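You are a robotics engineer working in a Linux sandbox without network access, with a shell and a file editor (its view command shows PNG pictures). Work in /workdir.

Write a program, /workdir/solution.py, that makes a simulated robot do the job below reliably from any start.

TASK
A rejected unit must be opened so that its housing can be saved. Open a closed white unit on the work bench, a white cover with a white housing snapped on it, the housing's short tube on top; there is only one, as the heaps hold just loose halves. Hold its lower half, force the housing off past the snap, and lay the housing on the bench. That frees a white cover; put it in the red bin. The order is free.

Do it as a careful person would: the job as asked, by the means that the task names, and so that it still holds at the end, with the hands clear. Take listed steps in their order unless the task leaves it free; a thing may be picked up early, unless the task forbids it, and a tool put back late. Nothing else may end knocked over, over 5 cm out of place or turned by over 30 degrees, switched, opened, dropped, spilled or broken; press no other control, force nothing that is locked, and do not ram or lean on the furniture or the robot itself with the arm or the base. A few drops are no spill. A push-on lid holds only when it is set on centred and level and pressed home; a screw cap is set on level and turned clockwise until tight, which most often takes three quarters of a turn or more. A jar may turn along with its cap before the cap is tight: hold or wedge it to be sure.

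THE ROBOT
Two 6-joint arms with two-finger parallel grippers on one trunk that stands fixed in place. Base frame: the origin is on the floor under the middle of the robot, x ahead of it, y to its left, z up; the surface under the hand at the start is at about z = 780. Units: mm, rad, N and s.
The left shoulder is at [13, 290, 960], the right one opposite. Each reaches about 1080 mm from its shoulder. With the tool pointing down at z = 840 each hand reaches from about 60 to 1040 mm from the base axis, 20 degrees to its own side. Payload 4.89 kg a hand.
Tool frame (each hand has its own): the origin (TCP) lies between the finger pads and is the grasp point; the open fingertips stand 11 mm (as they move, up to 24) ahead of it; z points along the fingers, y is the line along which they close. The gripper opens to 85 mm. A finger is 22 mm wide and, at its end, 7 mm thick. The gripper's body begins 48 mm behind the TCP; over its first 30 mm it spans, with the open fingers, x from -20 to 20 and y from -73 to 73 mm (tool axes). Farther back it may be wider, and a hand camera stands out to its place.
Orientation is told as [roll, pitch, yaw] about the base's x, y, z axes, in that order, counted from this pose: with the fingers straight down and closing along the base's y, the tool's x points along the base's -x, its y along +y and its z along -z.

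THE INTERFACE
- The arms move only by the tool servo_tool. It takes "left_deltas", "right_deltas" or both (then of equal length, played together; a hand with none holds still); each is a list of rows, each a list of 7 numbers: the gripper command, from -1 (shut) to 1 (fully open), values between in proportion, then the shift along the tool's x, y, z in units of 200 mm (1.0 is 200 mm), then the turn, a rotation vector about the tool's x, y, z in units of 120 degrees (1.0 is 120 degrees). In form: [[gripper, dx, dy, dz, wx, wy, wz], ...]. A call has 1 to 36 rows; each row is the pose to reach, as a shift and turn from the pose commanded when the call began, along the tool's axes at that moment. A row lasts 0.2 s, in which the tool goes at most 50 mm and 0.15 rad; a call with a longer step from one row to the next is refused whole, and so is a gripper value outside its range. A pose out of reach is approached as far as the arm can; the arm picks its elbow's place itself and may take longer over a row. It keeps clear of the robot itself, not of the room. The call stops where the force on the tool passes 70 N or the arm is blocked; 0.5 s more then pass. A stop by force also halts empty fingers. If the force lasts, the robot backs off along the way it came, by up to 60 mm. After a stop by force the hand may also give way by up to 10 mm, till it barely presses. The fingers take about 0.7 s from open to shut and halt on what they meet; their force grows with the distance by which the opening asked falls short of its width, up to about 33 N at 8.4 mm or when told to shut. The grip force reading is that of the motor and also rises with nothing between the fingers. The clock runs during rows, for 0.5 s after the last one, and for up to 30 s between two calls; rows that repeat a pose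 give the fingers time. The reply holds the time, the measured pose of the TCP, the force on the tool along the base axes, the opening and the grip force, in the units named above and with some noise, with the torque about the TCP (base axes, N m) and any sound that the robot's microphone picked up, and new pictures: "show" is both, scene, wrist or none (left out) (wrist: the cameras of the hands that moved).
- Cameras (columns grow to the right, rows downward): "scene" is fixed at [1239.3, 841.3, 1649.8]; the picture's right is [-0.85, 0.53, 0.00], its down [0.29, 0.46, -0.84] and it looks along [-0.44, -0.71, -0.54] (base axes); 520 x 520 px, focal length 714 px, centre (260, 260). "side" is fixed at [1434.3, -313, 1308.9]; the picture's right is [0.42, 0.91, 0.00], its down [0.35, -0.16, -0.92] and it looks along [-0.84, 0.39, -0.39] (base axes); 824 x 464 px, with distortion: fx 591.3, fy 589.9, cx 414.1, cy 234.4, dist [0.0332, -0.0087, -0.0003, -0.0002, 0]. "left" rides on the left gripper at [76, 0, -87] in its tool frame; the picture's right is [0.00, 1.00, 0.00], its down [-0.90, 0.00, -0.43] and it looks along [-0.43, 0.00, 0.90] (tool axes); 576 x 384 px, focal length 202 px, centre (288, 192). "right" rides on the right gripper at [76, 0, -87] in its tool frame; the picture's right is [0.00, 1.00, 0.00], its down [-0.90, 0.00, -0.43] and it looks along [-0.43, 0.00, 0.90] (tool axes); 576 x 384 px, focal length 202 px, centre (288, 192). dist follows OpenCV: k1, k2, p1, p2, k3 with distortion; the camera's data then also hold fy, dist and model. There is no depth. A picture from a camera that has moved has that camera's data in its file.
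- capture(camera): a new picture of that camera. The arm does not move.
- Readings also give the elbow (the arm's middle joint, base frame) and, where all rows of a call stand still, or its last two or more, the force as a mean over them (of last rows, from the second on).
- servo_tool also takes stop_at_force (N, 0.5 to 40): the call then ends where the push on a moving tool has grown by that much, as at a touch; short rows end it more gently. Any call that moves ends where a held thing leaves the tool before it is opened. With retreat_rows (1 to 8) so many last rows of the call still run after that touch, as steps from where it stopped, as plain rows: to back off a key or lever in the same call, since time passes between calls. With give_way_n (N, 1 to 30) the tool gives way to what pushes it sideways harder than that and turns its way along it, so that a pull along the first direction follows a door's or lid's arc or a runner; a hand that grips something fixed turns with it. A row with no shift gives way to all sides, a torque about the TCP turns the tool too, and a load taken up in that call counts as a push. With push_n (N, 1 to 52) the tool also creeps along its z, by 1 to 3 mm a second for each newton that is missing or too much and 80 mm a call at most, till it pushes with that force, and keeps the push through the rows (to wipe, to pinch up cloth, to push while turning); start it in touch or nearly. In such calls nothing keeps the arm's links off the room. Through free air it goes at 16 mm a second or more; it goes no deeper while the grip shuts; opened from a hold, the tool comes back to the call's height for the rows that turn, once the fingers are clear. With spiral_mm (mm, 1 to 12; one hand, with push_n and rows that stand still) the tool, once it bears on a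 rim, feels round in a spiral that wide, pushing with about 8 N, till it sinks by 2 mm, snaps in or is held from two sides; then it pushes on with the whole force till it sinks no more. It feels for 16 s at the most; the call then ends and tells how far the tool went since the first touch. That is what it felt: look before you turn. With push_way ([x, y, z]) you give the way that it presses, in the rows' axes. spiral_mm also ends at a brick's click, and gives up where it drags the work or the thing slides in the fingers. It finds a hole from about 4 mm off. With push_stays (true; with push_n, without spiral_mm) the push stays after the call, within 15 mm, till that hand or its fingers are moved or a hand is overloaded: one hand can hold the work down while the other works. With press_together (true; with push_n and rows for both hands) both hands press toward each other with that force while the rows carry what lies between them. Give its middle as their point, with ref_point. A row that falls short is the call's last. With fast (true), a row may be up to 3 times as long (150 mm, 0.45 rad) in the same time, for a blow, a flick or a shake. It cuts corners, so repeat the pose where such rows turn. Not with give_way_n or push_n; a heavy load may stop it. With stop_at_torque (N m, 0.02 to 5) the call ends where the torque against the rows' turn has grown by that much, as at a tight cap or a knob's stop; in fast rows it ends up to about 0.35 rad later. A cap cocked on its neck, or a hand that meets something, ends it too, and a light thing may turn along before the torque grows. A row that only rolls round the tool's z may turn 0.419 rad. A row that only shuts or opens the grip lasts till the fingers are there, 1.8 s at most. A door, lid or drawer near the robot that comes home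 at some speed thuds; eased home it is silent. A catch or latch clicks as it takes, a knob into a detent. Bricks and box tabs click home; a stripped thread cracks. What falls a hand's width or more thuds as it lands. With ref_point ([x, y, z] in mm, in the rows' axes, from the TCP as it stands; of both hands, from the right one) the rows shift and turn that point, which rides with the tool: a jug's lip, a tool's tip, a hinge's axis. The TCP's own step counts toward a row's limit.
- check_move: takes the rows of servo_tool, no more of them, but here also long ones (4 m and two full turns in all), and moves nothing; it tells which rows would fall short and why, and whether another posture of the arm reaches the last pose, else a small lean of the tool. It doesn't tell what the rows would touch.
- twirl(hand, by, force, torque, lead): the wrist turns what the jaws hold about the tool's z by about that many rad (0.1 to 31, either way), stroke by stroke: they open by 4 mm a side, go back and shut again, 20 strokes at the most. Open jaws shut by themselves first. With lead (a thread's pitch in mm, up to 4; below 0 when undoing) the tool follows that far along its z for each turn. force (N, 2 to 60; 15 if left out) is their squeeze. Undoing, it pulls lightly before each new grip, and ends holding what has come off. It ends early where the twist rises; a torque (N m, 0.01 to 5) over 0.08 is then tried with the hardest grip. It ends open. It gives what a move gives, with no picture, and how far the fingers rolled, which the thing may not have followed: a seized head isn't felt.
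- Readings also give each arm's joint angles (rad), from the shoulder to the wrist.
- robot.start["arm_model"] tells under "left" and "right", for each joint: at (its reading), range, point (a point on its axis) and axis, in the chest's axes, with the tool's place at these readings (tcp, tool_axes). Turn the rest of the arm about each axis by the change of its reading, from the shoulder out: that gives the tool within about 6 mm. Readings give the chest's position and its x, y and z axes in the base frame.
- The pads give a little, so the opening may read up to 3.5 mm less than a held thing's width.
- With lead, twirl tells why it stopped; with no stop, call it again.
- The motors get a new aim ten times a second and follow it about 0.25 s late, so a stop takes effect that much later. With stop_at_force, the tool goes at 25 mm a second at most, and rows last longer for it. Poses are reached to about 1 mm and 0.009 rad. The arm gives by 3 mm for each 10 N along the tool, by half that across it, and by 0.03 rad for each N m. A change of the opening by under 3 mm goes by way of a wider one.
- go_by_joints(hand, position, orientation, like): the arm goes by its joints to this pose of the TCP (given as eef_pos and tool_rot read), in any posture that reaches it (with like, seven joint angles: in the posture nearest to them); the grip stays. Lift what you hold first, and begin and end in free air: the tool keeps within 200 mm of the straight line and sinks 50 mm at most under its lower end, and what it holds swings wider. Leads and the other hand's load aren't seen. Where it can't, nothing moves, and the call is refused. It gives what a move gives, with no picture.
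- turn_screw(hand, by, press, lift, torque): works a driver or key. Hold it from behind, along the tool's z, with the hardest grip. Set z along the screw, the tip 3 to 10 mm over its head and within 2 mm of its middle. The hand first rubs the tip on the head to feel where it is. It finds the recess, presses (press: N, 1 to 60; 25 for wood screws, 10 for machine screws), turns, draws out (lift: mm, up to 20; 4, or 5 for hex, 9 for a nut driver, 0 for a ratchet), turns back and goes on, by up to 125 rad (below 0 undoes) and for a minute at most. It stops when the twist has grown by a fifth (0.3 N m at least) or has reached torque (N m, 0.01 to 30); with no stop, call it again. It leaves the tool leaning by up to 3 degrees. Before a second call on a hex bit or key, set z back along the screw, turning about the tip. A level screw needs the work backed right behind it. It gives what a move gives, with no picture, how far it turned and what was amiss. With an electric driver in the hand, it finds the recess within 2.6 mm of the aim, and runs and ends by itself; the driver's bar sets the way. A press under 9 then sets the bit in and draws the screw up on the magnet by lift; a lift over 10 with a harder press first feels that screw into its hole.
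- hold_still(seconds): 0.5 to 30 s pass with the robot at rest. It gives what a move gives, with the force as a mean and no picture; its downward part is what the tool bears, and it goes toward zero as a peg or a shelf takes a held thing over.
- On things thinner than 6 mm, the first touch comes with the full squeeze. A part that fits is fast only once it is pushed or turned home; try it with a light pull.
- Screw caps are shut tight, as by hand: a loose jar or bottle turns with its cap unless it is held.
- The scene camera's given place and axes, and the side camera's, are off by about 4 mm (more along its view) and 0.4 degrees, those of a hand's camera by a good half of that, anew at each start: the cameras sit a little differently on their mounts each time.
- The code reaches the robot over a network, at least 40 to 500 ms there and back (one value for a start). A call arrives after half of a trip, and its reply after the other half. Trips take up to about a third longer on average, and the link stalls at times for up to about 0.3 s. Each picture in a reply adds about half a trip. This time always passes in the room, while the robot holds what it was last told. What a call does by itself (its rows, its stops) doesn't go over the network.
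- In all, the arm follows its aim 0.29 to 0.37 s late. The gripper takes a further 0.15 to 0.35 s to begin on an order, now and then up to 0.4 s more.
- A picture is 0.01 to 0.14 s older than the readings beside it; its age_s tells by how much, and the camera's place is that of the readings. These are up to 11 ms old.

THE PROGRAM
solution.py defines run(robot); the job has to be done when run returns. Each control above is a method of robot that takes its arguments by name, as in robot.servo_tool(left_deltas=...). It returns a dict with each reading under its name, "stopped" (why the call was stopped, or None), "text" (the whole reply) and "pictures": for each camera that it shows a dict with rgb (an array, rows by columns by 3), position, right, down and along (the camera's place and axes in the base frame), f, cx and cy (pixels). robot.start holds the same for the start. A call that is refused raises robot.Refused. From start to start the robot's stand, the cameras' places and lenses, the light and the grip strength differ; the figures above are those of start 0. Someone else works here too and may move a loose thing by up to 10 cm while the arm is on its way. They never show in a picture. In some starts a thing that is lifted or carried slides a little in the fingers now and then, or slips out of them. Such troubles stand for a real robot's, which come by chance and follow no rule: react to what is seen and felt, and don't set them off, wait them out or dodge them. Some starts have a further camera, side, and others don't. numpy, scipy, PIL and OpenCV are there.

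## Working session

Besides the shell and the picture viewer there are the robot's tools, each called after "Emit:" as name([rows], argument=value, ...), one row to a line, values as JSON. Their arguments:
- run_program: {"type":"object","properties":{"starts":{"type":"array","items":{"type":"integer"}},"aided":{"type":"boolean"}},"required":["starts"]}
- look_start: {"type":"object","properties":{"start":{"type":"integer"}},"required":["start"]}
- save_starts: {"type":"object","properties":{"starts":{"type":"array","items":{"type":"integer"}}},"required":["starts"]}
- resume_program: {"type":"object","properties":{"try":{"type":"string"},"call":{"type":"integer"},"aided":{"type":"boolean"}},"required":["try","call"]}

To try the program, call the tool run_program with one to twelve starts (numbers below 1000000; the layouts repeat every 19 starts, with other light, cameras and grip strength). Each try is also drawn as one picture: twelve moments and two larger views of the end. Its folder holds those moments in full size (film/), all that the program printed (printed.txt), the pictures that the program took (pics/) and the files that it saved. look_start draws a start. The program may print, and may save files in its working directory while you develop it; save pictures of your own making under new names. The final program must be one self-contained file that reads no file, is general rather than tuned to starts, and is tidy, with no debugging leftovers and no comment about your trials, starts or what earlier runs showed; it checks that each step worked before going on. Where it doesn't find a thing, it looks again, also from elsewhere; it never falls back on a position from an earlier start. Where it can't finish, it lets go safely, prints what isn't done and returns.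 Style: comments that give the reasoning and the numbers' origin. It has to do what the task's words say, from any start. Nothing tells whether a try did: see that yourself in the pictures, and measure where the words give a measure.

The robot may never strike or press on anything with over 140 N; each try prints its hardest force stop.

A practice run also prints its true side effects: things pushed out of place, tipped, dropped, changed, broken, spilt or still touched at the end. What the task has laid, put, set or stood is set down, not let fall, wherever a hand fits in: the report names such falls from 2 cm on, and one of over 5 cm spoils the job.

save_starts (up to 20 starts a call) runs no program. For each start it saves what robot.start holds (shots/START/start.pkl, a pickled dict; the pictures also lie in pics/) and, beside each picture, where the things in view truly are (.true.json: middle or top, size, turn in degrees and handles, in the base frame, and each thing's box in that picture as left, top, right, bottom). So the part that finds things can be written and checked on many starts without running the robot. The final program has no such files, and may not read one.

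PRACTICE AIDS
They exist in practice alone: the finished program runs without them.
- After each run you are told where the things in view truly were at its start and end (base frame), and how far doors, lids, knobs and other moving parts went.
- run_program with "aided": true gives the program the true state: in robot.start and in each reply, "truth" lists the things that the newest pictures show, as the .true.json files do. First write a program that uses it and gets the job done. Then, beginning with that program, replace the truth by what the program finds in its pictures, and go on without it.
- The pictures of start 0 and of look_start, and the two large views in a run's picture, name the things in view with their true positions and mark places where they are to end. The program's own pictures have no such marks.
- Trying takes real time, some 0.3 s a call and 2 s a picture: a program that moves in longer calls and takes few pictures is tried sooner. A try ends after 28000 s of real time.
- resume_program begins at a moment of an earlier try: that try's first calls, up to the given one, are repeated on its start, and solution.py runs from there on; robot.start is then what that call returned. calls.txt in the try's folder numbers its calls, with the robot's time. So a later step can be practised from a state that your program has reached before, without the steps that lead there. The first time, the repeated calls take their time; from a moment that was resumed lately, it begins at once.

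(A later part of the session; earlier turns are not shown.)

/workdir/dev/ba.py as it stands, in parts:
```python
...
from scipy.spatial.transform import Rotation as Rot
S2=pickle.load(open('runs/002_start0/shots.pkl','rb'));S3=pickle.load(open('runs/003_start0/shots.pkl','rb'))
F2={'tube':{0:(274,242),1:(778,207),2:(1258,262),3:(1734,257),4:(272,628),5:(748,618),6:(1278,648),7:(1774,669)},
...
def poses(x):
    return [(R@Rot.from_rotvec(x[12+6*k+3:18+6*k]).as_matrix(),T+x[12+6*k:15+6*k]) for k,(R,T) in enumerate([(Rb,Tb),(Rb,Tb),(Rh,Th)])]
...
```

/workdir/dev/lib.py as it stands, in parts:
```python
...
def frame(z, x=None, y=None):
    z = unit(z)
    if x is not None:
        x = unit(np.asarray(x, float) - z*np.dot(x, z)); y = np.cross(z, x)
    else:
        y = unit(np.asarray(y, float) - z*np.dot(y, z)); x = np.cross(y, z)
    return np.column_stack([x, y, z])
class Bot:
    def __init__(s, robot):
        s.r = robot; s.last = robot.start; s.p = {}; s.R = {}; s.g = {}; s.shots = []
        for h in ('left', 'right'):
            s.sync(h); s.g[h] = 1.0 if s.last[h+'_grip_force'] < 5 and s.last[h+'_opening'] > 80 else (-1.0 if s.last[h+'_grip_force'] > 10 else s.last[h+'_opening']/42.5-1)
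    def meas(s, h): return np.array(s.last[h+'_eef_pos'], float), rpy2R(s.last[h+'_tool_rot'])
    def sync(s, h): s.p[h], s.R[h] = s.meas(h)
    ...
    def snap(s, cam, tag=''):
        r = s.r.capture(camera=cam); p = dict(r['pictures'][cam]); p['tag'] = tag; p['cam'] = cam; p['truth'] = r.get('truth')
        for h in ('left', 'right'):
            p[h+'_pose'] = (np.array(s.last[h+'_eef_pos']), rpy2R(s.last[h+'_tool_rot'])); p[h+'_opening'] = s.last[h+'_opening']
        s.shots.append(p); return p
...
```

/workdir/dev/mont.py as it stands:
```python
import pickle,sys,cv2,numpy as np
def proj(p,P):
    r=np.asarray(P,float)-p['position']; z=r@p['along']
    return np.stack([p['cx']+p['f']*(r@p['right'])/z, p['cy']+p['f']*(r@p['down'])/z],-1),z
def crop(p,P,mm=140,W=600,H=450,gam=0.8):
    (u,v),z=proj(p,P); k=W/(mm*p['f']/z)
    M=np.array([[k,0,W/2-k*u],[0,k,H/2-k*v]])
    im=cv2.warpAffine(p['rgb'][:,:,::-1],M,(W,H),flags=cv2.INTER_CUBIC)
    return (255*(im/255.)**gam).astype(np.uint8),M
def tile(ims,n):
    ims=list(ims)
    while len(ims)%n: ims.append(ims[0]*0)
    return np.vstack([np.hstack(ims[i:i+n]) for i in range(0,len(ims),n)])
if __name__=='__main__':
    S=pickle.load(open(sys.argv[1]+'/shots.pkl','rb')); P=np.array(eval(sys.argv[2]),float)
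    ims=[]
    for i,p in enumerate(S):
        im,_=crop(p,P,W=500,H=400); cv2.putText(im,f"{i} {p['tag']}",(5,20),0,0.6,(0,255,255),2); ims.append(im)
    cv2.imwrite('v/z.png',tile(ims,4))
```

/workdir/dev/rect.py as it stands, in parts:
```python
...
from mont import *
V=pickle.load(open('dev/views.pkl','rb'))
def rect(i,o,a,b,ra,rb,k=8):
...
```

View /workdir/v/z.png

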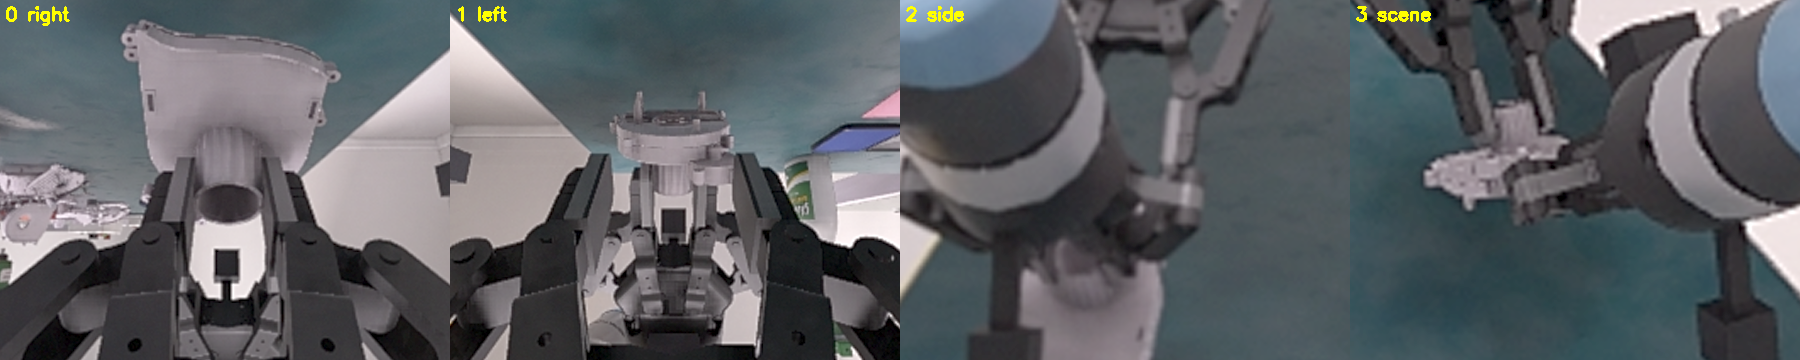

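```bash
cd /workdir; cat > dev/p1_geo.py <<'EOF'
"""Open the rejected unit: save its housing, put its cover in the red bin.

The right hand lifts the unit by the housing's tube and tips it by 45 degrees,
low over a clear part of the bench.  The left hand pinches the cover's rim from
the side and the right hand draws the housing off.  The housing is laid on the
bench and the cover is set down on the floor of the bin.

The parts are located by fitting their edges in the hand cameras' pictures.
Units are mm, N and degrees; a pose is a 4 x 4 matrix in the base frame.
"""
import itertools

import cv2
import numpy as np
from scipy import ndimage, optimize
from scipy.spatial.transform import Rotation

X, Y, Z = np.eye(3)
BENCH = 780.0                       # height of the bench top, as given
DOWN = np.diag([-1.0, 1.0, -1.0])   # tool axes at roll = pitch = yaw = 0
HANDS = ("left", "right")


# ---------------------------------------------------------------- geometry

def unit(v):
    v = np.asarray(v, float)
    return v / np.maximum(np.linalg.norm(v, axis=-1, keepdims=True), 1e-9)


def turn(axis, degrees):
    return Rotation.from_rotvec(unit(axis) * np.radians(degrees)).as_matrix()


def angle(a, b):
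    """Degrees between two directions."""
    return np.degrees(np.arccos(np.clip(unit(a) @ unit(b), -1, 1)))


def axes(z, x):
    """Axes with the given z, and with x as near the given one as can be."""
    z = unit(z)
    y = unit(np.cross(z, x))
    return np.column_stack([np.cross(y, z), y, z])


def pose(rotation=np.eye(3), position=(0, 0, 0)):
    m = np.eye(4)
    m[:3, :3], m[:3, 3] = rotation, position
    return m


def shifted(m, by):
    return pose(m[:3, :3], m[:3, 3] + by)


def apply(m, points):
    return np.asarray(points, float) @ m[:3, :3].T + m[:3, 3]


def inverse(m):
    return pose(m[:3, :3].T, -m[:3, :3].T @ m[:3, 3])


def gap(a, b):
    """Distance and angle between two poses."""
    spin = Rotation.from_matrix(a[:3, :3].T @ b[:3, :3]).magnitude()
    return np.linalg.norm(a[:3, 3] - b[:3, 3]), np.degrees(spin)


def grid(*ranges):
    return np.array(list(itertools.product(*ranges)), float)


EOF
cat > dev/p2_shape.py <<'EOF'
# ---------------------------------------------------------------- the parts
# Part frame: the origin is the middle of the tube's mouth, z points out of the
# tube, y toward the body's round end, x across its two flat sides.  The sizes
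# were triangulated from close pictures of the parts.

WIDTH = 64.0        # across the flat sides, alike for housing and cover
TUBE = 25.4         # the opening of fingers that hold the tube
DECK = -25.3        # the housing's top face
SEAM = -34.3        # where housing and cover meet
SOLE = -40.7        # the cover's underside: its rim is only 6.4 mm high
SIDE_END = -10.8    # y at which a screw boss ends the free part of one flat side
BOSSES = [(-35.7, -34.4), (-35.7, -13.7), (-24.3, 25.7), (35.4, -44.6),
          (35.4, -39.0), (27.9, 21.9)]
CUP = (19.2, 28.6)  # a shallow cup on the housing, beside the tube
CUP_BOSSES = [(10.2, 40.6), (26.4, 41.2), (33.4, 24.2)]
PINS = [(-20.8, -32.4, -53.5), (20.4, -32.4, -53.5), (-20.5, 2.8, -53.5),
        (11.5, 19.3, -46.8)]    # under the cover: x, y, and z of the tip


def circle(centre, radius):
    a = np.linspace(0, 2 * np.pi, max(8, int(2.5 * radius)), endpoint=False)
    return np.asarray(centre) + radius * np.column_stack([np.cos(a), np.sin(a)])


def body_outline(inset=0.0):
    """A half circle, two flat sides and a wavy end, which may be set in."""
    a = np.linspace(0, np.pi, 41)
    r = WIDTH / 2
    x = np.linspace(-r, r, 27)
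    y = np.interp(x, [-32, -28, -22, -15, -8, 0, 15, 21, 26, 32],
                  [-35.5, -39.5, -42.3, -44.2, -45.2, -45.6, -45.2, -46, -47.6, -49.7]) + inset
    return np.vstack([r * np.column_stack([np.cos(a), np.sin(a)]),
                      np.linspace([-r, 0], [-r, y[0]], 15)[1:-1],
                      np.column_stack([x, y]),
                      np.linspace([r, y[-1]], [r, 0], 21)[1:-1]])


def peg(centre, radius, low, high, top_radius=None):
    foot = circle(centre, radius)
    return foot, centre + (foot - centre) * (top_radius or radius) / radius, low, high


class Shape:
    """A part as a union of upright blocks (lower outline, upper outline, low,
    high) less some hollows, with points along the edges that a camera may see."""

    CELL = 0.5
    CORNER = np.array([-45.0, -56.0, -58.0])
    CELLS = np.array([180, 210, 124])

    def __init__(self, name, blocks, hollows, rests):
        self.name = name
        self.rests = unit(rests)    # the ways it can lie: 'up' in the part frame
        self.solid = np.zeros(self.CELLS[::-1], np.uint8)
        edges = []
        for sign, group in ((1, blocks), (-1, hollows)):
            for lower, upper, low, high in group:
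                self._fill(lower, upper, low, high, sign > 0)
                edges += self._edges(lower, upper, low, high, sign)
        self.points, self.along, self.outward, self.before, self.after = (
            np.concatenate(e) for e in zip(*edges))
        self.middle = (self.points.min(0) + self.points.max(0)) / 2

    def _fill(self, lower, upper, low, high, value):
        for k in range(self.CELLS[2]):
            t = (self.CORNER[2] + k * self.CELL - low) / (high - low)
            if 0 <= t <= 1:
                cells = (lower + t * (upper - lower) - self.CORNER[:2]) / self.CELL
                cv2.fillPoly(self.solid[k], [np.round(cells).astype(np.int32)], int(value))

    @staticmethod
    def _edges(lower, upper, low, high, sign):
        """Rims always show as edges.  An upright line shows only where the wall
        turns away from the eye, so the normals before and after it are kept."""
        n = len(lower)
        foot, head = np.c_[lower, np.full(n, low)], np.c_[upper, np.full(n, high)]
        never = np.zeros((n, 3))
        edges = []
        for rim, up in ((foot, -Z), (head, Z)):
            along = unit(np.roll(rim, -1, 0) - np.roll(rim, 1, 0))
            edges.append((rim, along, sign * np.cross(along, Z) + up, never, never))
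        if sign > 0:
            after = np.cross(unit(np.roll(foot, -1, 0) - foot), Z)
            before = np.roll(after, 1, 0)
            for z in np.arange(low + 1.5, high - 1, 2.5):
                line = foot + (head - foot) * (z - low) / (high - low)
                edges.append((line, unit(head - foot), unit(before + after), before, after))
        return edges

    def seen_from(self, eye):
        """Indices of the edge points in sight from a place in the part frame."""
        rays = unit(eye - self.points)
        keep = np.flatnonzero((rays * self.before).sum(1) * (rays * self.after).sum(1) <= 0)
        first = self.points[keep] + 0.9 * self.outward[keep]
        reach = np.r_[0:12:1.0, 12:90:2.0]
        cells = (first[:, None] + rays[keep, None] * reach[:, None] - self.CORNER) / self.CELL
        i, j, k = np.clip(np.round(cells).astype(int), 0, self.CELLS - 1).transpose(2, 0, 1)
        return keep[~self.solid[k, j, i].any(1)]

    def resting(self, up, yaw, xy):
        """Its pose lying on the bench, with its middle over xy."""
        rotation = turn(Z, yaw) @ axes(up, X).T
        x, y, _ = rotation @ self.middle
        return pose(rotation, [xy[0] - x, xy[1] - y, BENCH - (self.points @ up).min()])


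def make_shapes():
    def body(low, high, inset):
        return [(body_outline(), body_outline(inset), low, high)] + [
            peg(b, 2.7, max(low, -37.8), min(high, -31.4)) for b in BOSSES]

    top = [peg((0, 0), 12.7, DECK, 0, 11.9), peg(CUP, 12.7, -26.5, -20.3)]
    top += [peg(b, 2.5, -26.0, -20.3) for b in CUP_BOSSES]
    top_hollows = [peg((0, 0), 10.0, DECK, 0), peg(CUP, 11.0, DECK, -20.3)]
    pins = [peg((x, y), 1.2, z, SOLE, 2.0) for x, y, z in PINS]
    hole = [peg((0, 0), 10.0, SOLE, SEAM)]
    on_pins = (-0.137, -0.165, 0.977)   # on two long pins and the short one
    on_tube = [(0.05, 0.50, -0.86), (-0.35, -0.30, -0.89)]
    return (Shape("unit", body(SOLE, DECK, 1.0) + top + pins, top_hollows + hole, [on_pins] + on_tube),
            Shape("housing", body(SEAM, DECK, 1.0) + top, top_hollows, [Z] + on_tube),
            Shape("cover", body(SOLE, SEAM, 0.0) + pins, hole, [on_pins, -Z]))


UNIT, HOUSING, COVER = make_shapes()


EOF
cat > dev/p3_see.py <<'EOF'
# ---------------------------------------------------------------- seeing

def fingertips(opening):
    """How far the fingertips stand ahead of the TCP.  They swing on 57 mm
    links, from the given 24 mm when shut to 11 mm when fully open."""
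    return np.sqrt(57.15 ** 2 - (opening / 2 - 6.2) ** 2) - 33.15


def hand_boxes(opening):
    """Boxes round the pads, the finger links and the body, in the tool frame."""
    w, tip = opening / 2, fingertips(opening)
    boxes = [([-38, -45, -200], [38, 45, -48])]
    for s in (-1, 1):
        boxes += [([-12, s * (w - 1), -40], [12, s * (w + 9), tip + 1]),
                  ([-9, s * (w + 5), -40], [9, s * (w + 15), tip - 4]),
                  ([-20, s * min(w, 12), -60], [20, s * (w + 40), tip - 48]),
                  ([-15, s * w, -60], [15, s * (w + 25), tip - 36])]
    return np.array(boxes, float)


def tool_pose(reply, hand):
    rotation = Rotation.from_euler("xyz", reply[hand + "_tool_rot"]).as_matrix() @ DOWN
    return pose(rotation, reply[hand + "_eef_pos"])


def sample(image, pixels):
    flat = np.ascontiguousarray(pixels, np.float32).reshape(-1, pixels.shape[-2], 2)
    out = cv2.remap(image, flat, None, cv2.INTER_LINEAR)
    return out.reshape(pixels.shape[:-1] + image.shape[2:])


class View:
    """One picture of a hand camera, with the hands where they then stood."""

    def __init__(self, reply, camera):
        p = reply["pictures"][camera]
        self.camera = camera
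        self.eye = np.array(p["position"], float)
        self.axes = np.column_stack([p["right"], p["down"], p["along"]])
        self.f, self.centre = p["f"], np.array([p["cx"], p["cy"]]) - 0.5
        self.hands = [(inverse(tool_pose(reply, h)), hand_boxes(reply[h + "_opening"])) for h in HANDS]
        self.rgb = cv2.GaussianBlur(p["rgb"].astype(np.float32), (0, 0), 0.7)
        # White and the green bench differ most in red; the logarithm makes the
        # contrast the same in light and in shade.
        self.level = np.log(self.rgb[..., 0] + 25)
        gy, gx = np.gradient(self.level)
        self.slope = np.dstack([gx, gy])
        # Edge direction as a doubled angle, of length near 1 at any clear edge.
        self.grain = np.dstack([gx * gx - gy * gy, 2 * gx * gy]) / (gx * gx + gy * gy + 0.03 ** 2)[..., None]

    def project(self, points):
        c = (points - self.eye) @ self.axes
        return self.centre + self.f * c[..., :2] / np.maximum(c[..., 2:], 1.0)

    def shows(self, points):
        """Which points are in the picture and not behind a hand."""
        pixels = self.project(points)
        free = ((pixels > 2) & (pixels < np.array(self.level.shape[::-1]) - 3)).all(1)
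        for to_tool, boxes in self.hands:
            eye = apply(to_tool, self.eye)
            ray = apply(to_tool, points) - eye + 1e-9
            a, b = (boxes[:, 0, None] - eye) / ray, (boxes[:, 1, None] - eye) / ray
            enter, leave = np.minimum(a, b).max(2), np.maximum(a, b).min(2)
            free &= ~((enter < leave) & (leave > 0) & (enter < 1)).any(0)
        return free

    def edges(self, shape, at):
        """The shape's edge points in sight at a pose, and their normals in the picture."""
        seen = shape.seen_from(apply(inverse(at), self.eye))
        seen = seen[self.shows(apply(at, shape.points[seen]))]
        points = apply(at, shape.points[seen])
        along = self.project(points + shape.along[seen] @ at[:3, :3].T) - self.project(points)
        return points, unit(along[:, ::-1] * [1, -1])


def agreement(grain, pixels, normals):
    """Per point, 1 where the picture has an edge running as the model's does."""
    nx, ny = normals.T
    return (sample(grain, pixels) * np.column_stack([nx * nx - ny * ny, 2 * nx * ny])).sum(-1)


def refine(shape, views, at, reaches=(7, 5, 4, 3, 2, 2, 2)):
    """Draw the shape's edges onto the pictures' edges, looking so many pixels
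    to each side.  Each camera may be off its given place by the 2 mm stated
    (1.3 mm an axis).  Returns the pose and the mean agreement there."""
    cameras = sorted({v.camera for v in views})
    off = np.zeros((len(cameras), 3))
    for reach in reaches:
        middle = apply(at, shape.middle)
        normal = np.diag([1 / 8 ** 2] * 3 + [1 / 0.15 ** 2] * 3 + [25 / 1.3 ** 2] * off.size)
        pull = -normal @ np.r_[np.zeros(6), off.ravel()]
        for view in views:
            c = cameras.index(view.camera)
            points, normals = view.edges(shape, shifted(at, view.axes @ off[c]))
            if len(points) < 10:
                continue
            steps = np.arange(-reach, reach + 0.1, 0.25)
            pixels = view.project(points)
            slope = sample(view.slope, pixels[:, None] + normals[:, None] * steps[:, None])
            across = np.abs((slope * normals[:, None]).sum(2))
            strength = np.maximum(2 * across - np.linalg.norm(slope, axis=2), 0)
            best = (np.sqrt(strength) * np.exp(-0.5 * (steps / (1.5 * reach)) ** 2)).argmax(1)
            miss, found = steps[best], strength[np.arange(len(best)), best]
            weight = found ** 2 / (found ** 2 + 0.04 ** 2) / (1 + (miss / (0.4 * reach)) ** 2)
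            rate = np.column_stack([((view.project(points + e) - pixels) * normals).sum(1) for e in np.eye(3)])
            jacobian = np.zeros((len(points), len(pull)))
            jacobian[:, :6] = np.c_[rate, np.cross(points - middle, rate)]
            jacobian[:, 6 + 3 * c:9 + 3 * c] = rate @ view.axes
            normal += jacobian.T @ (jacobian * weight[:, None])
            pull += jacobian.T @ (miss * weight)
        step = np.linalg.solve(normal, pull)
        spin = Rotation.from_rotvec(step[3:6]).as_matrix()
        at = pose(spin, middle + step[:3] - spin @ middle) @ at
        off += step[6:].reshape(-1, 3)
    marks = [np.zeros(10)]      # so that a shape all but out of sight scores low
    for view in views:
        points, normals = view.edges(shape, shifted(at, view.axes @ off[cameras.index(view.camera)]))
        if len(points):
            marks.append(agreement(view.grain, view.project(points), normals))
    return at, np.concatenate(marks).mean()


def search(shape, views, guesses, shifts, keep=5):
    """Try every guess at every shift on blurred edges, then refine the best few."""
    blurred = [cv2.GaussianBlur(v.grain, (0, 0), 2.0) for v in views]
    ranked = []
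    for guess in guesses:
        total, count = np.zeros(len(shifts)), 10
        for view, grain in zip(views, blurred):
            points, normals = view.edges(shape, guess)
            if len(points):
                total += agreement(grain, view.project(points + shifts[:, None]), normals).sum(1)
                count += len(points)
        ranked.append((total.max() / count, shifted(guess, shifts[total.argmax()])))
    ranked.sort(key=lambda r: -r[0])
    return max((refine(shape, views, at) for _, at in ranked[:keep]), key=lambda r: r[1])


EOF
cat > dev/t1.py <<'EOF'
import sys,time,pickle; sys.path.insert(0,'dev')
from mont import crop,tile
exec(''.join(open(f'dev/{f}.py').read() for f in ('p1_geo','p2_shape','p3_see')))
np.set_printoptions(precision=2,suppress=True,linewidth=150)
def mkview(p):
    r={'pictures':{p['cam']:p}}
    for h in HANDS:
        P,R=p[h+'_pose']; r[h+'_eef_pos']=P; r[h+'_tool_rot']=Rotation.from_matrix(R@DOWN.T).as_euler('xyz'); r[h+'_opening']=p[h+'_opening']
    v=View(r,p['cam']); v.p=p; return v
def draw(v,shape,at,txt='',W=480,H=400,mm=130):
    im,M=crop(v.p,apply(at,shape.middle),mm=mm,W=W,H=H,gam=0.7)
    pts,nr=v.edges(shape,at); px=v.project(pts)
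    if len(pts):
        ag=agreement(v.grain,px,nr)
        for q,a in zip(px@M[:,:2].T+M[:,2],ag): cv2.circle(im,(int(round(q[0])),int(round(q[1]))),1,(0,255,0) if a>0.4 else (0,0,255),-1)
    cv2.putText(im,txt,(5,20),0,0.6,(0,255,255),2); return im
if __name__=='__main__':
    S2=[mkview(p) for p in pickle.load(open('runs/002_start0/shots.pkl','rb'))]
    S3=[mkview(p) for p in pickle.load(open('runs/003_start0/shots.pkl','rb'))[:12]]
    ims=[]
    for i,v in enumerate(S2):
        t=time.time()
        at,sc=search(UNIT,[v],[UNIT.resting(UNIT.rests[0],y,(648,-145)) for y in range(5,360,10)],grid(range(-15,16,3),range(-15,16,3),[0]))
        print(i,round(sc,2),at[:3,3],at[:3,2],at[:3,0],round(time.time()-t,2))
        if i in(1,2,5,6,8,10): ims.append(draw(v,UNIT,at,f'{i} {sc:.2f}'))
    print(refine(UNIT,S2,at))
    g=pose(np.array([[1,-.017,-.006],[.004,.546,-.838],[.018,.837,.546]]),[600.2,-60.7,949.4]); g[:3,:3]=axes(g[:3,2],g[:3,0])
    for i in range(4,12):
        at,sc=refine(UNIT,[S3[i]],g); print(i,round(sc,2),at[:3,3],at[:3,2],at[:3,0])
        if i in(4,5,6,7,9,11): ims.append(draw(S3[i],UNIT,at,f'{i} {sc:.2f}'))
    cv2.imwrite('v/z.png',tile(ims,4))
EOF
python3 dev/t1.py
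```

```text
0 0.65 [ 646.34 -140.29  833.34] [0.14 0.17 0.98] [ 0.99 -0.02 -0.14] 0.94
1 0.66 [ 647.69 -140.06  832.41] [0.15 0.17 0.97] [ 0.99 -0.02 -0.15] 0.85
2 0.61 [ 645.69 -140.78  832.6 ] [0.13 0.14 0.98] [ 0.99 -0.01 -0.13] 0.91
3 0.63 [ 646.67 -141.62  832.21] [0.15 0.14 0.98] [ 0.99 -0.02 -0.15] 0.95
4 0.68 [ 647.63 -140.23  832.15] [0.15 0.17 0.97] [ 0.99 -0.01 -0.15] 0.98
5 0.65 [ 647.53 -141.18  833.04] [0.13 0.15 0.98] [ 0.99 -0.01 -0.13] 0.92
6 0.67 [ 646.45 -139.99  832.47] [0.14 0.16 0.98] [ 0.99 -0.02 -0.14] 0.88
7 0.59 [ 644.7  -140.18  833.42] [0.14 0.16 0.98] [ 0.99 -0.02 -0.14] 0.83
8 0.45 [ 643.93 -140.5   832.47] [0.12 0.15 0.98] [ 0.99 -0.01 -0.12] 0.88
9 0.5 [ 645.07 -142.61  832.18] [0.14 0.14 0.98] [ 0.99 -0.02 -0.14] 0.83
10 0.47 [ 646.02 -139.27  831.82] [0.13 0.16 0.98] [ 0.99 -0.   -0.13] 0.84
(array([[   0.99,   -0.01,    0.13,  646.55],
       [  -0.01,    0.99,    0.16, -140.93],
       [  -0.13,   -0.16,    0.98,  831.27],
       [   0.  ,    0.  ,    0.  ,    1.  ]]), np.float64(0.6055964785661666))
4 0.46 [599.71 -61.29 949.92] [-0.   -0.85  0.53] [1.   0.   0.01]
5 0.33 [602.06 -56.33 952.74] [ 0.   -0.82  0.57] [1.   0.01 0.01]
6 0.31 [602.21 -56.75 950.9 ] [ 0.01 -0.81  0.58] [1.   0.03 0.02]
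7 0.32 [601.96 -57.94 950.05] [ 0.   -0.82  0.57] [1.   0.02 0.01]
8 0.31 [602.13 -60.41 949.36] [-0.01 -0.83  0.56] [ 1.   -0.01  0.  ]
9 0.36 [602.69 -59.19 950.35] [ 0.01 -0.81  0.58] [1.   0.01 0.  ]
10 0.4 [603.3  -59.07 950.77] [ 0.03 -0.82  0.58] [ 1.    0.03 -0.  ]
11 0.37 [601.6  -57.09 950.83] [ 0.01 -0.82  0.58] [1.   0.04 0.03]
```

View /workdir/v/z.png

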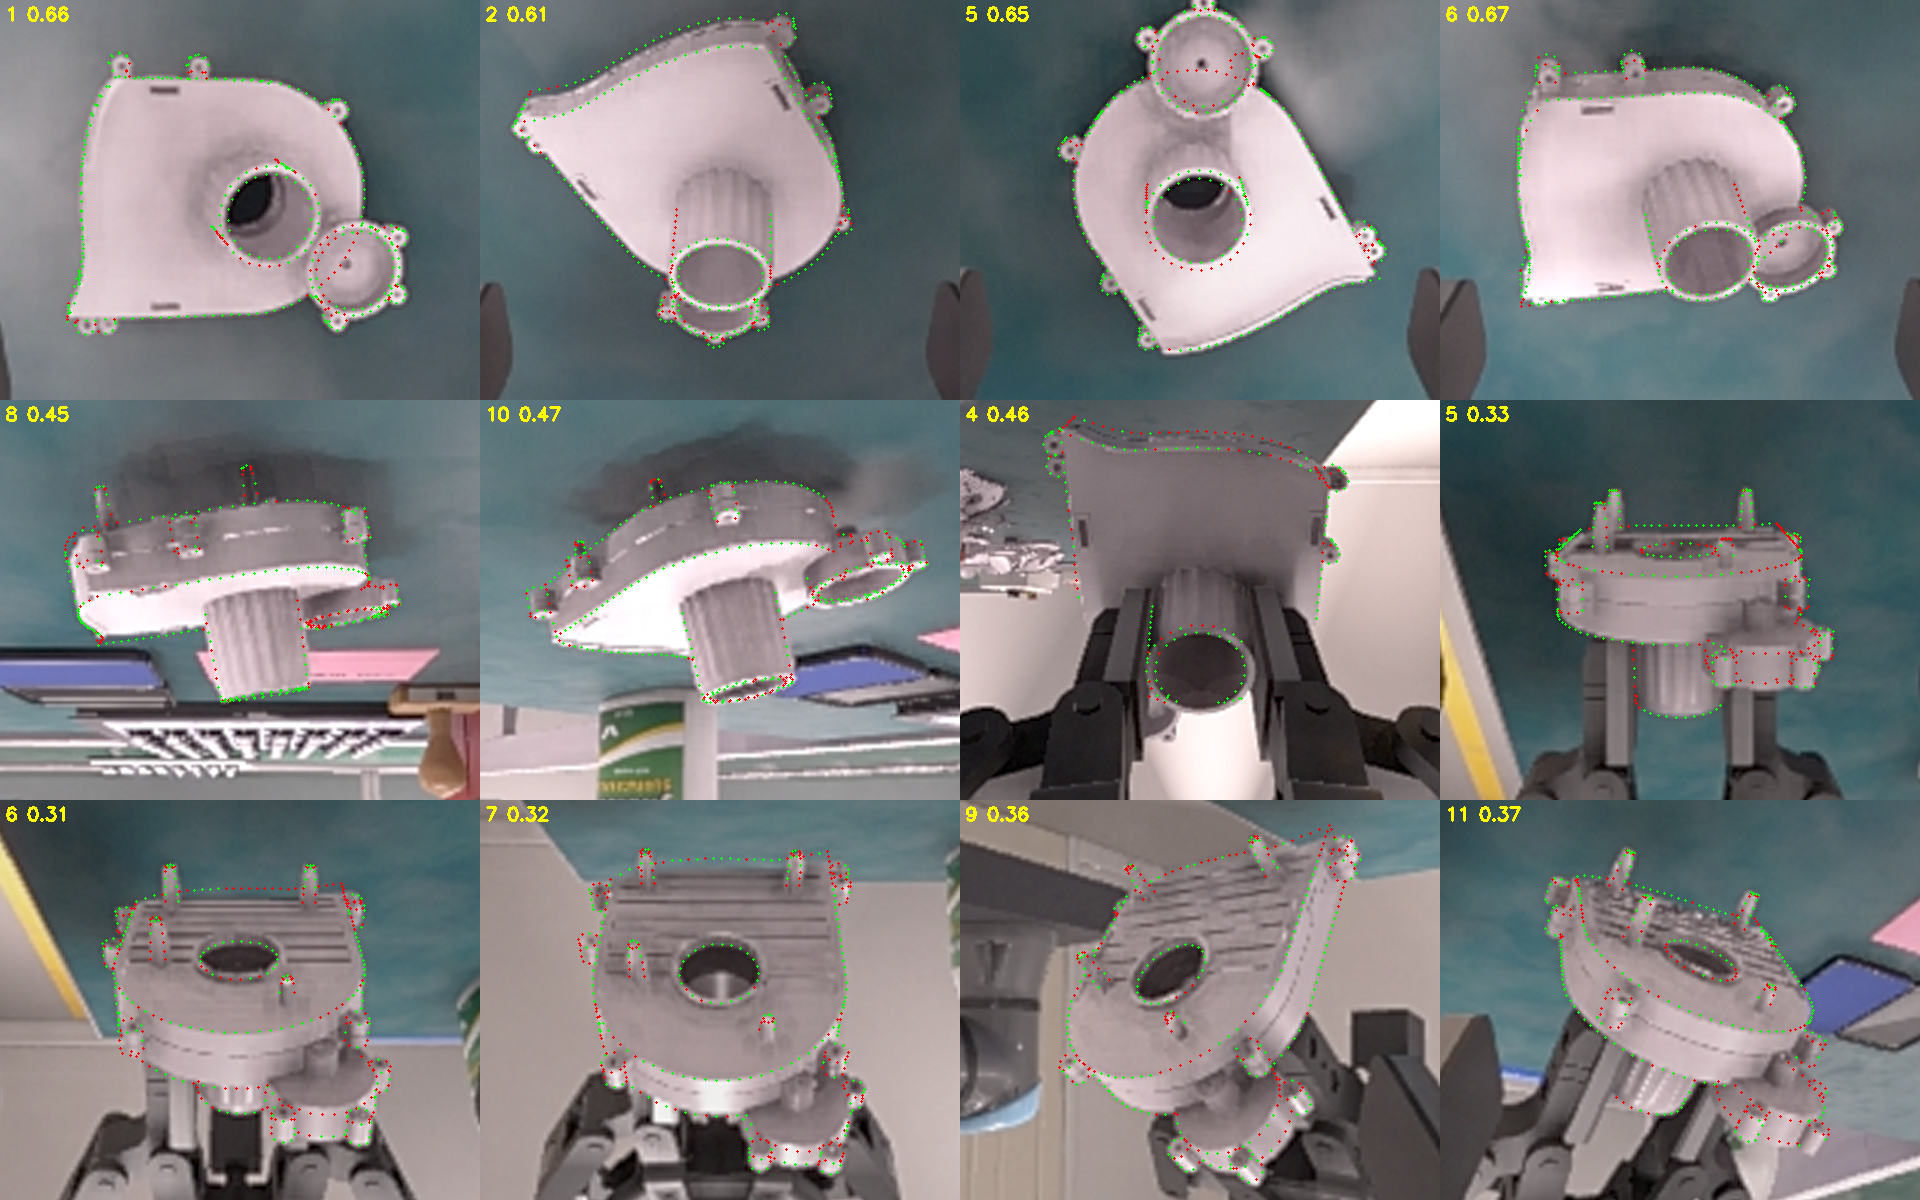

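```bash
cd /workdir; python3 - <<'EOF'
s=open('dev/p3_see.py').read()
s=s.replace('''        # White and the green bench differ most in red; the logarithm makes the
        # contrast the same in light and in shade.
        self.level = np.log(self.rgb[..., 0] + 25)
        gy, gx = np.gradient(self.level)
''','''        # White and the green bench differ most in red.  Dividing by the local
        # brightness makes the contrast the same in light and in shade.
        red = self.rgb[..., 0]
        gy, gx = np.gradient(red) / (cv2.GaussianBlur(red, (0, 0), 8) + 25)
''').replace("np.array(self.level.shape[::-1]) - 3","np.array(self.rgb.shape[1::-1]) - 3")
open('dev/p3_see.py','w').write(s)
EOF
cat > dev/t2.py <<'EOF'
exec(open('dev/t1.py').read().split("if __name__")[0])
S2=[mkview(p) for p in pickle.load(open('runs/002_start0/shots.pkl','rb'))]
S3=[mkview(p) for p in pickle.load(open('runs/003_start0/shots.pkl','rb'))[:12]][4:]
V=pickle.load(open('dev/views.pkl','rb'))
for v,(p,R,T) in zip(S2+S3,V):
    v.eye=p['position']; v.axes=np.column_stack([p['right'],p['down'],p['along']])
A=pose(*V[0][1:]); B=pose(*V[-1][1:])
P=dict(it=1.0,im=0.,isole=5.,deck=-25.3,sole=-40.7,rt=11.9,rb=12.7,ri=10.,cr=12.7,ci=11.,ct=-20.3,cb=-26.5,cx=19.2,cy=28.6,bt=-31.4,bb=-37.8,br=2.7,hole=10.,top=0.,w=64.,pin=-53.5,cbt=-20.3)
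def build(P):
    global WIDTH; WIDTH=P['w']
    bl=[(body_outline(P['im']),body_outline(P['it']),SEAM,P['deck']),(body_outline(P['isole']),body_outline(P['im']),P['sole'],SEAM)]+[peg(b,P['br'],P['bb'],P['bt']) for b in BOSSES]
    d=np.array([P['cx'],P['cy']])-CUP
    bl+=[peg((0,0),P['rb'],P['deck'],P['top'],P['rt']),peg(d+CUP,P['cr'],P['cb'],P['ct'])]+[peg(d+b,2.5,-26.,P['cbt']) for b in CUP_BOSSES]
    bl+=[peg((x,y),1.2,z+P['pin']+53.5,P['sole'],2.0) for x,y,z in PINS]
    return Shape('u',bl,[peg((0,0),P['ri'],P['deck'],P['top']),peg(d+CUP,P['ci'],-23.8,P['ct']),peg((0,0),P['hole'],P['sole'],SEAM)],[Z])
def score(sh):
    t=0
    for vs,at in((S2,A),(S3,B)):
        for v in vs:
            pts,nr=v.edges(sh,at); g=np.abs((sample(v.slope,v.project(pts))*nr).sum(1)); t+=np.sum(np.minimum(g,0.3)-0.04)
    return t
def refit(sh):
    global A,B
    for v in S2+S3: v.camera='x'
    A=refine(sh,S2,A,(3,2,2))[0];B=refine(sh,S3,B,(3,2,2))[0]
for it,st in enumerate([1.,.5,.3]):
    sh=build(P); best=score(sh)
    for k in P:
        for sg in(1,-1):
            while True:
                Q=dict(P);Q[k]+=sg*st*(0.5 if k in('rt','rb','ri','cr','ci','br','hole') else 1);sc=score(build(Q))
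                if sc>best+0.05: best,P=sc,Q
                else: break
    print(round(best,1),{k:round(v,2) for k,v in P.items()},flush=True)
sh=build(P)
for v in S2+S3: print(refine(sh,[v],A if v in S2 else B)[0][:3,2:].T.ravel())
print(A[:3,2:].T.ravel(),B[:3,2:].T.ravel())
cv2.imwrite('v/z.png',tile([draw(S2[i],sh,A) for i in(2,3,8,9)]+[draw(S3[i],sh,B) for i in(0,3,5,6)],4))
EOF
time python3 dev/t2.py
```

```text
1105.0 {'it': 0.0, 'im': 0.0, 'isole': 11.0, 'deck': -25.3, 'sole': -39.7, 'rt': 10.4, 'rb': 32.2, 'ri': 10.5, 'cr': 13.7, 'ci': 12.5, 'ct': -19.3, 'cb': -19.5, 'cx': 20.2, 'cy': 29.6, 'bt': -29.4, 'bb': -37.8, 'br': 2.2, 'hole': 10.0, 'top': 1.0, 'w': 64.0, 'pin': -53.5, 'cbt': -20.3}
1173.6 {'it': 0.5, 'im': -0.5, 'isole': 10.0, 'deck': -25.3, 'sole': -39.7, 'rt': 10.4, 'rb': 32.45, 'ri': 10.5, 'cr': 13.7, 'ci': 14.0, 'ct': -18.8, 'cb': -19.0, 'cx': 20.2, 'cy': 29.1, 'bt': -29.9, 'bb': -37.8, 'br': 2.45, 'hole': 10.0, 'top': 1.5, 'w': 64.5, 'pin': -53.0, 'cbt': -20.3}
1181.1 {'it': 0.2, 'im': -0.5, 'isole': 10.0, 'deck': -25.3, 'sole': -39.7, 'rt': 10.4, 'rb': 32.45, 'ri': 10.5, 'cr': 13.7, 'ci': 14.0, 'ct': -18.8, 'cb': -19.0, 'cx': 19.9, 'cy': 29.1, 'bt': -30.2, 'bb': -37.8, 'br': 2.45, 'hole': 10.0, 'top': 1.2, 'w': 64.5, 'pin': -53.0, 'cbt': -20.3}
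[   0.14    0.16    0.98  646.76 -140.87  830.01]
[   0.15    0.16    0.98  647.19 -140.7   829.82]
[   0.14    0.16    0.98  646.28 -140.83  830.08]
[   0.14    0.15    0.98  646.46 -141.27  830.47]
[   0.14    0.17    0.98  647.16 -141.08  830.17]
[   0.14    0.17    0.98  646.9  -141.42  830.17]
[   0.14    0.16    0.98  646.61 -140.62  829.8 ]
[   0.13    0.16    0.98  645.78 -140.7   831.11]
[   0.14    0.15    0.98  645.87 -141.    830.34]
[   0.14    0.15    0.98  646.12 -141.72  830.52]
[   0.14    0.16    0.98  646.73 -140.51  830.09]
[  0.01  -0.85   0.52 600.3  -61.03 949.41]
[  0.01  -0.82   0.57 601.21 -57.96 952.08]
[  0.01  -0.82   0.57 601.09 -57.3  950.47]
[  0.03  -0.84   0.55 601.83 -61.91 949.17]
[ -0.01  -0.85   0.53 601.21 -61.85 948.73]
[  0.    -0.83   0.56 601.62 -58.24 949.5 ]
[  0.01  -0.83   0.55 601.12 -59.5  949.6 ]
[  0.    -0.82   0.57 600.46 -58.12 950.92]
[   0.14    0.17    0.98  646.75 -140.8   829.77] [ -0.01  -0.84   0.55 600.19 -60.71 949.35]
real	0m52.904s
user	0m52.547s
sys	0m0.506s
```

View /workdir/v/z.png

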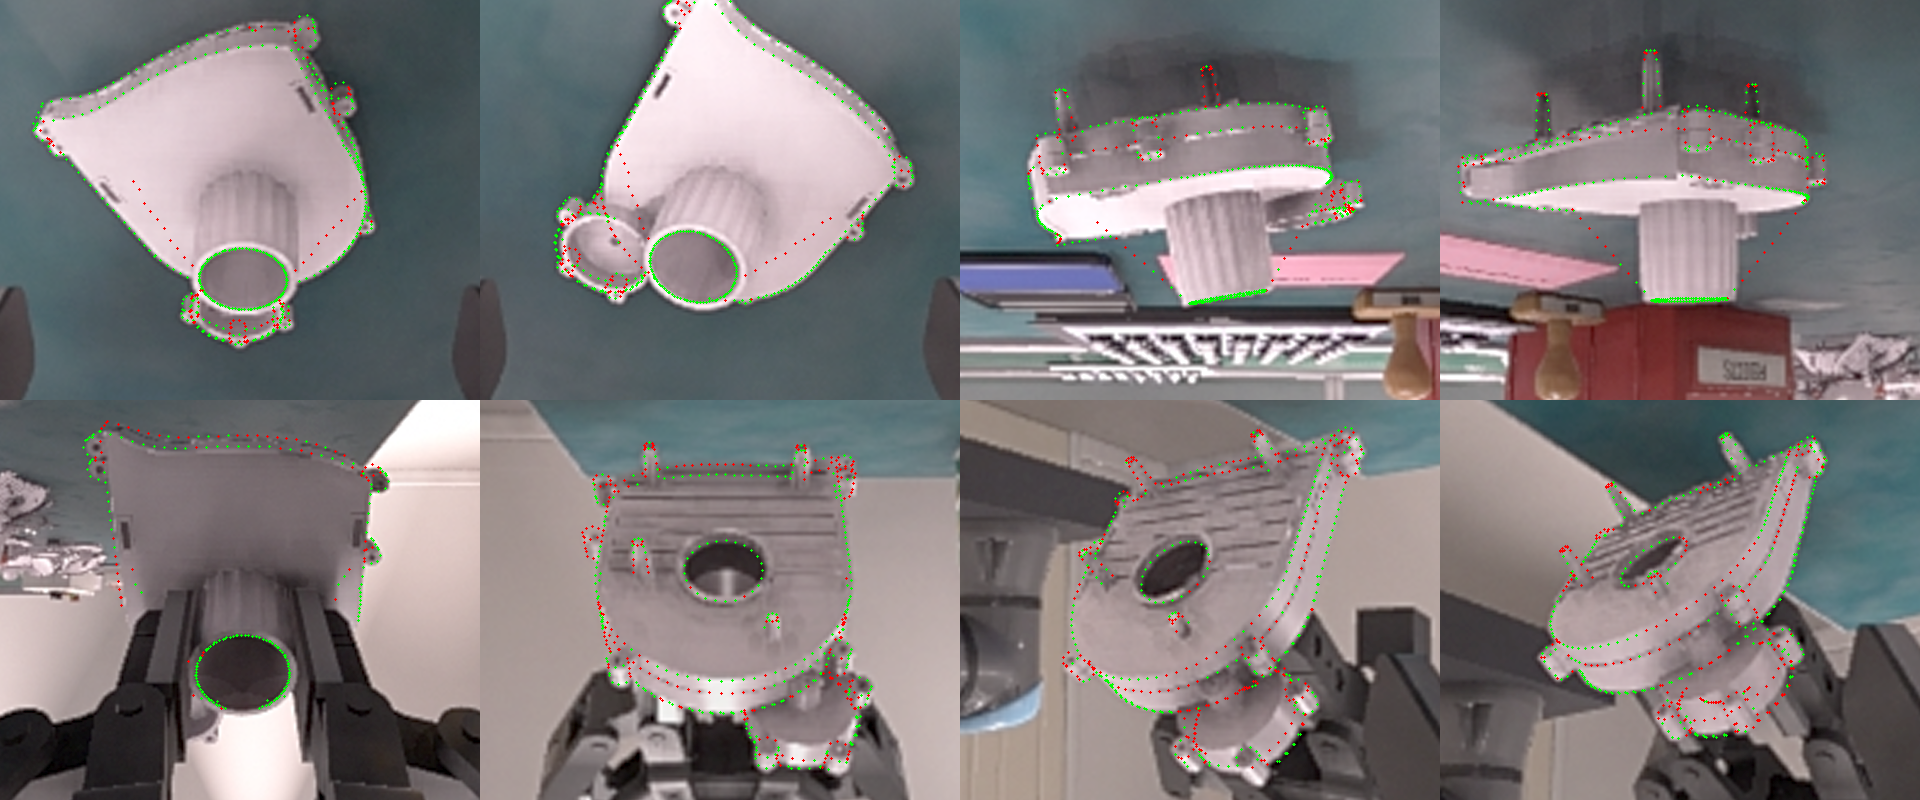

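```bash
cd /workdir; python3 - <<'EOF'
s=open('dev/t2.py').read()
s=s.replace("isole=5.","isole=9.").replace("def build(P):","P0=dict(P)\ndef build(P):")
s=s.replace("sc=score(build(Q))","sc=score(build(Q)) if abs(Q[k]-P0[k])<=(0.6 if k in('rt','rb','ri','cr','ci','br','hole','w') else 3 if k in('it','im','isole') else 1.2) else 0")
s=s.replace("    sh=build(P); best=score(sh)","    sh=build(P); refit(sh); best=score(sh)").replace("[1.,.5,.3]","[.5,.5,.3,.3]")
s=s.replace("t+=np.sum(np.minimum(g,0.3)-0.04)","t+=100*np.mean(np.minimum(g,0.25))*(3 if v is S3[0] else 1)")
s=s.replace("for v in S2+S3: print(refine(sh,[v],A if v in S2 else B)[0][:3,2:].T.ravel())","for v in S2+S3:\n    at=A if v in S2 else B; e=inverse(at)@refine(sh,[v],at)[0]; print(apply(e,[0,0,-37])-[0,0,-37],np.degrees(Rotation.from_matrix(e[:3,:3]).as_rotvec()))")
open('dev/t2.py','w').write(s)
EOF
time python3 dev/t2.py
```

```text
282.2 {'it': 0.5, 'im': -0.5, 'isole': 11.0, 'deck': -25.8, 'sole': -40.7, 'rt': 12.4, 'rb': 13.2, 'ri': 10.5, 'cr': 12.7, 'ci': 11.5, 'ct': -20.3, 'cb': -27.5, 'cx': 19.2, 'cy': 28.6, 'bt': -30.9, 'bb': -37.3, 'br': 2.7, 'hole': 10.0, 'top': 1.0, 'w': 64.5, 'pin': -53.0, 'cbt': -19.8}
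286.2 {'it': 0.5, 'im': -0.5, 'isole': 11.0, 'deck': -25.3, 'sole': -40.2, 'rt': 12.4, 'rb': 13.2, 'ri': 10.5, 'cr': 13.2, 'ci': 11.5, 'ct': -19.3, 'cb': -27.5, 'cx': 19.2, 'cy': 28.6, 'bt': -30.9, 'bb': -37.3, 'br': 2.7, 'hole': 9.5, 'top': 1.0, 'w': 64.5, 'pin': -52.5, 'cbt': -19.3}
287.4 {'it': 0.5, 'im': -0.2, 'isole': 11.0, 'deck': -25.0, 'sole': -40.2, 'rt': 12.4, 'rb': 13.2, 'ri': 10.5, 'cr': 13.2, 'ci': 11.5, 'ct': -19.3, 'cb': -27.5, 'cx': 19.5, 'cy': 28.6, 'bt': -30.3, 'bb': -36.7, 'br': 2.7, 'hole': 9.5, 'top': 1.0, 'w': 64.5, 'pin': -52.5, 'cbt': -19.3}
286.0 {'it': 0.5, 'im': -0.2, 'isole': 11.0, 'deck': -25.0, 'sole': -39.9, 'rt': 12.4, 'rb': 13.2, 'ri': 10.5, 'cr': 13.2, 'ci': 11.5, 'ct': -19.3, 'cb': -27.5, 'cx': 19.5, 'cy': 28.9, 'bt': -30.3, 'bb': -36.7, 'br': 2.7, 'hole': 9.5, 'top': 1.0, 'w': 64.5, 'pin': -52.5, 'cbt': -19.3}
[-0.52  0.04  0.79] [-0.32  0.65 -0.28]
[0.17 0.29 0.07] [-0.5   0.75 -0.16]
[-0.68 -0.17  0.78] [-0.24  0.2  -0.07]
[-0.11 -0.48  0.53] [-0.65 -0.14 -0.08]
[ 0.25 -0.24  0.24] [-0.66  0.38 -0.07]
[ 0.4  -0.42  0.52] [-0.23 -0.87  0.17]
[-0.37  0.28  0.31] [-0.55  0.5  -0.41]
[-1.4   0.05  1.14] [-0.33  0.14 -0.46]
[-1.35  0.27  0.44] [ 0.25 -0.35  0.02]
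[-0.86 -0.64  0.4 ] [ 0.69 -0.08  0.65]
[0.08 0.3  0.22] [-0.3  -0.29 -0.27]
[-0.2   0.6   0.59] [ 0.64 -0.24 -0.34]
[0.42 2.48 0.18] [-0.59  0.34  0.49]
[ 0.32  0.87 -0.6 ] [-0.13  0.25  0.43]
[ 0.44 -0.44  1.08] [0.02 1.38 0.78]
[0.57 0.47 0.25] [ 0.87 -1.83 -2.2 ]
[ 0.99  0.88 -0.59] [-0.12  0.14 -0.22]
[ 0.73  0.88 -0.22] [0.11 0.34 0.41]
[ 0.5   0.76 -0.09] [-0.3   0.09 -0.02]
[   0.14    0.16    0.98  646.59 -141.24  830.05] [  0.    -0.83   0.55 600.58 -59.45 949.07]
real	0m41.706s
user	0m41.314s
sys	0m0.416s
```

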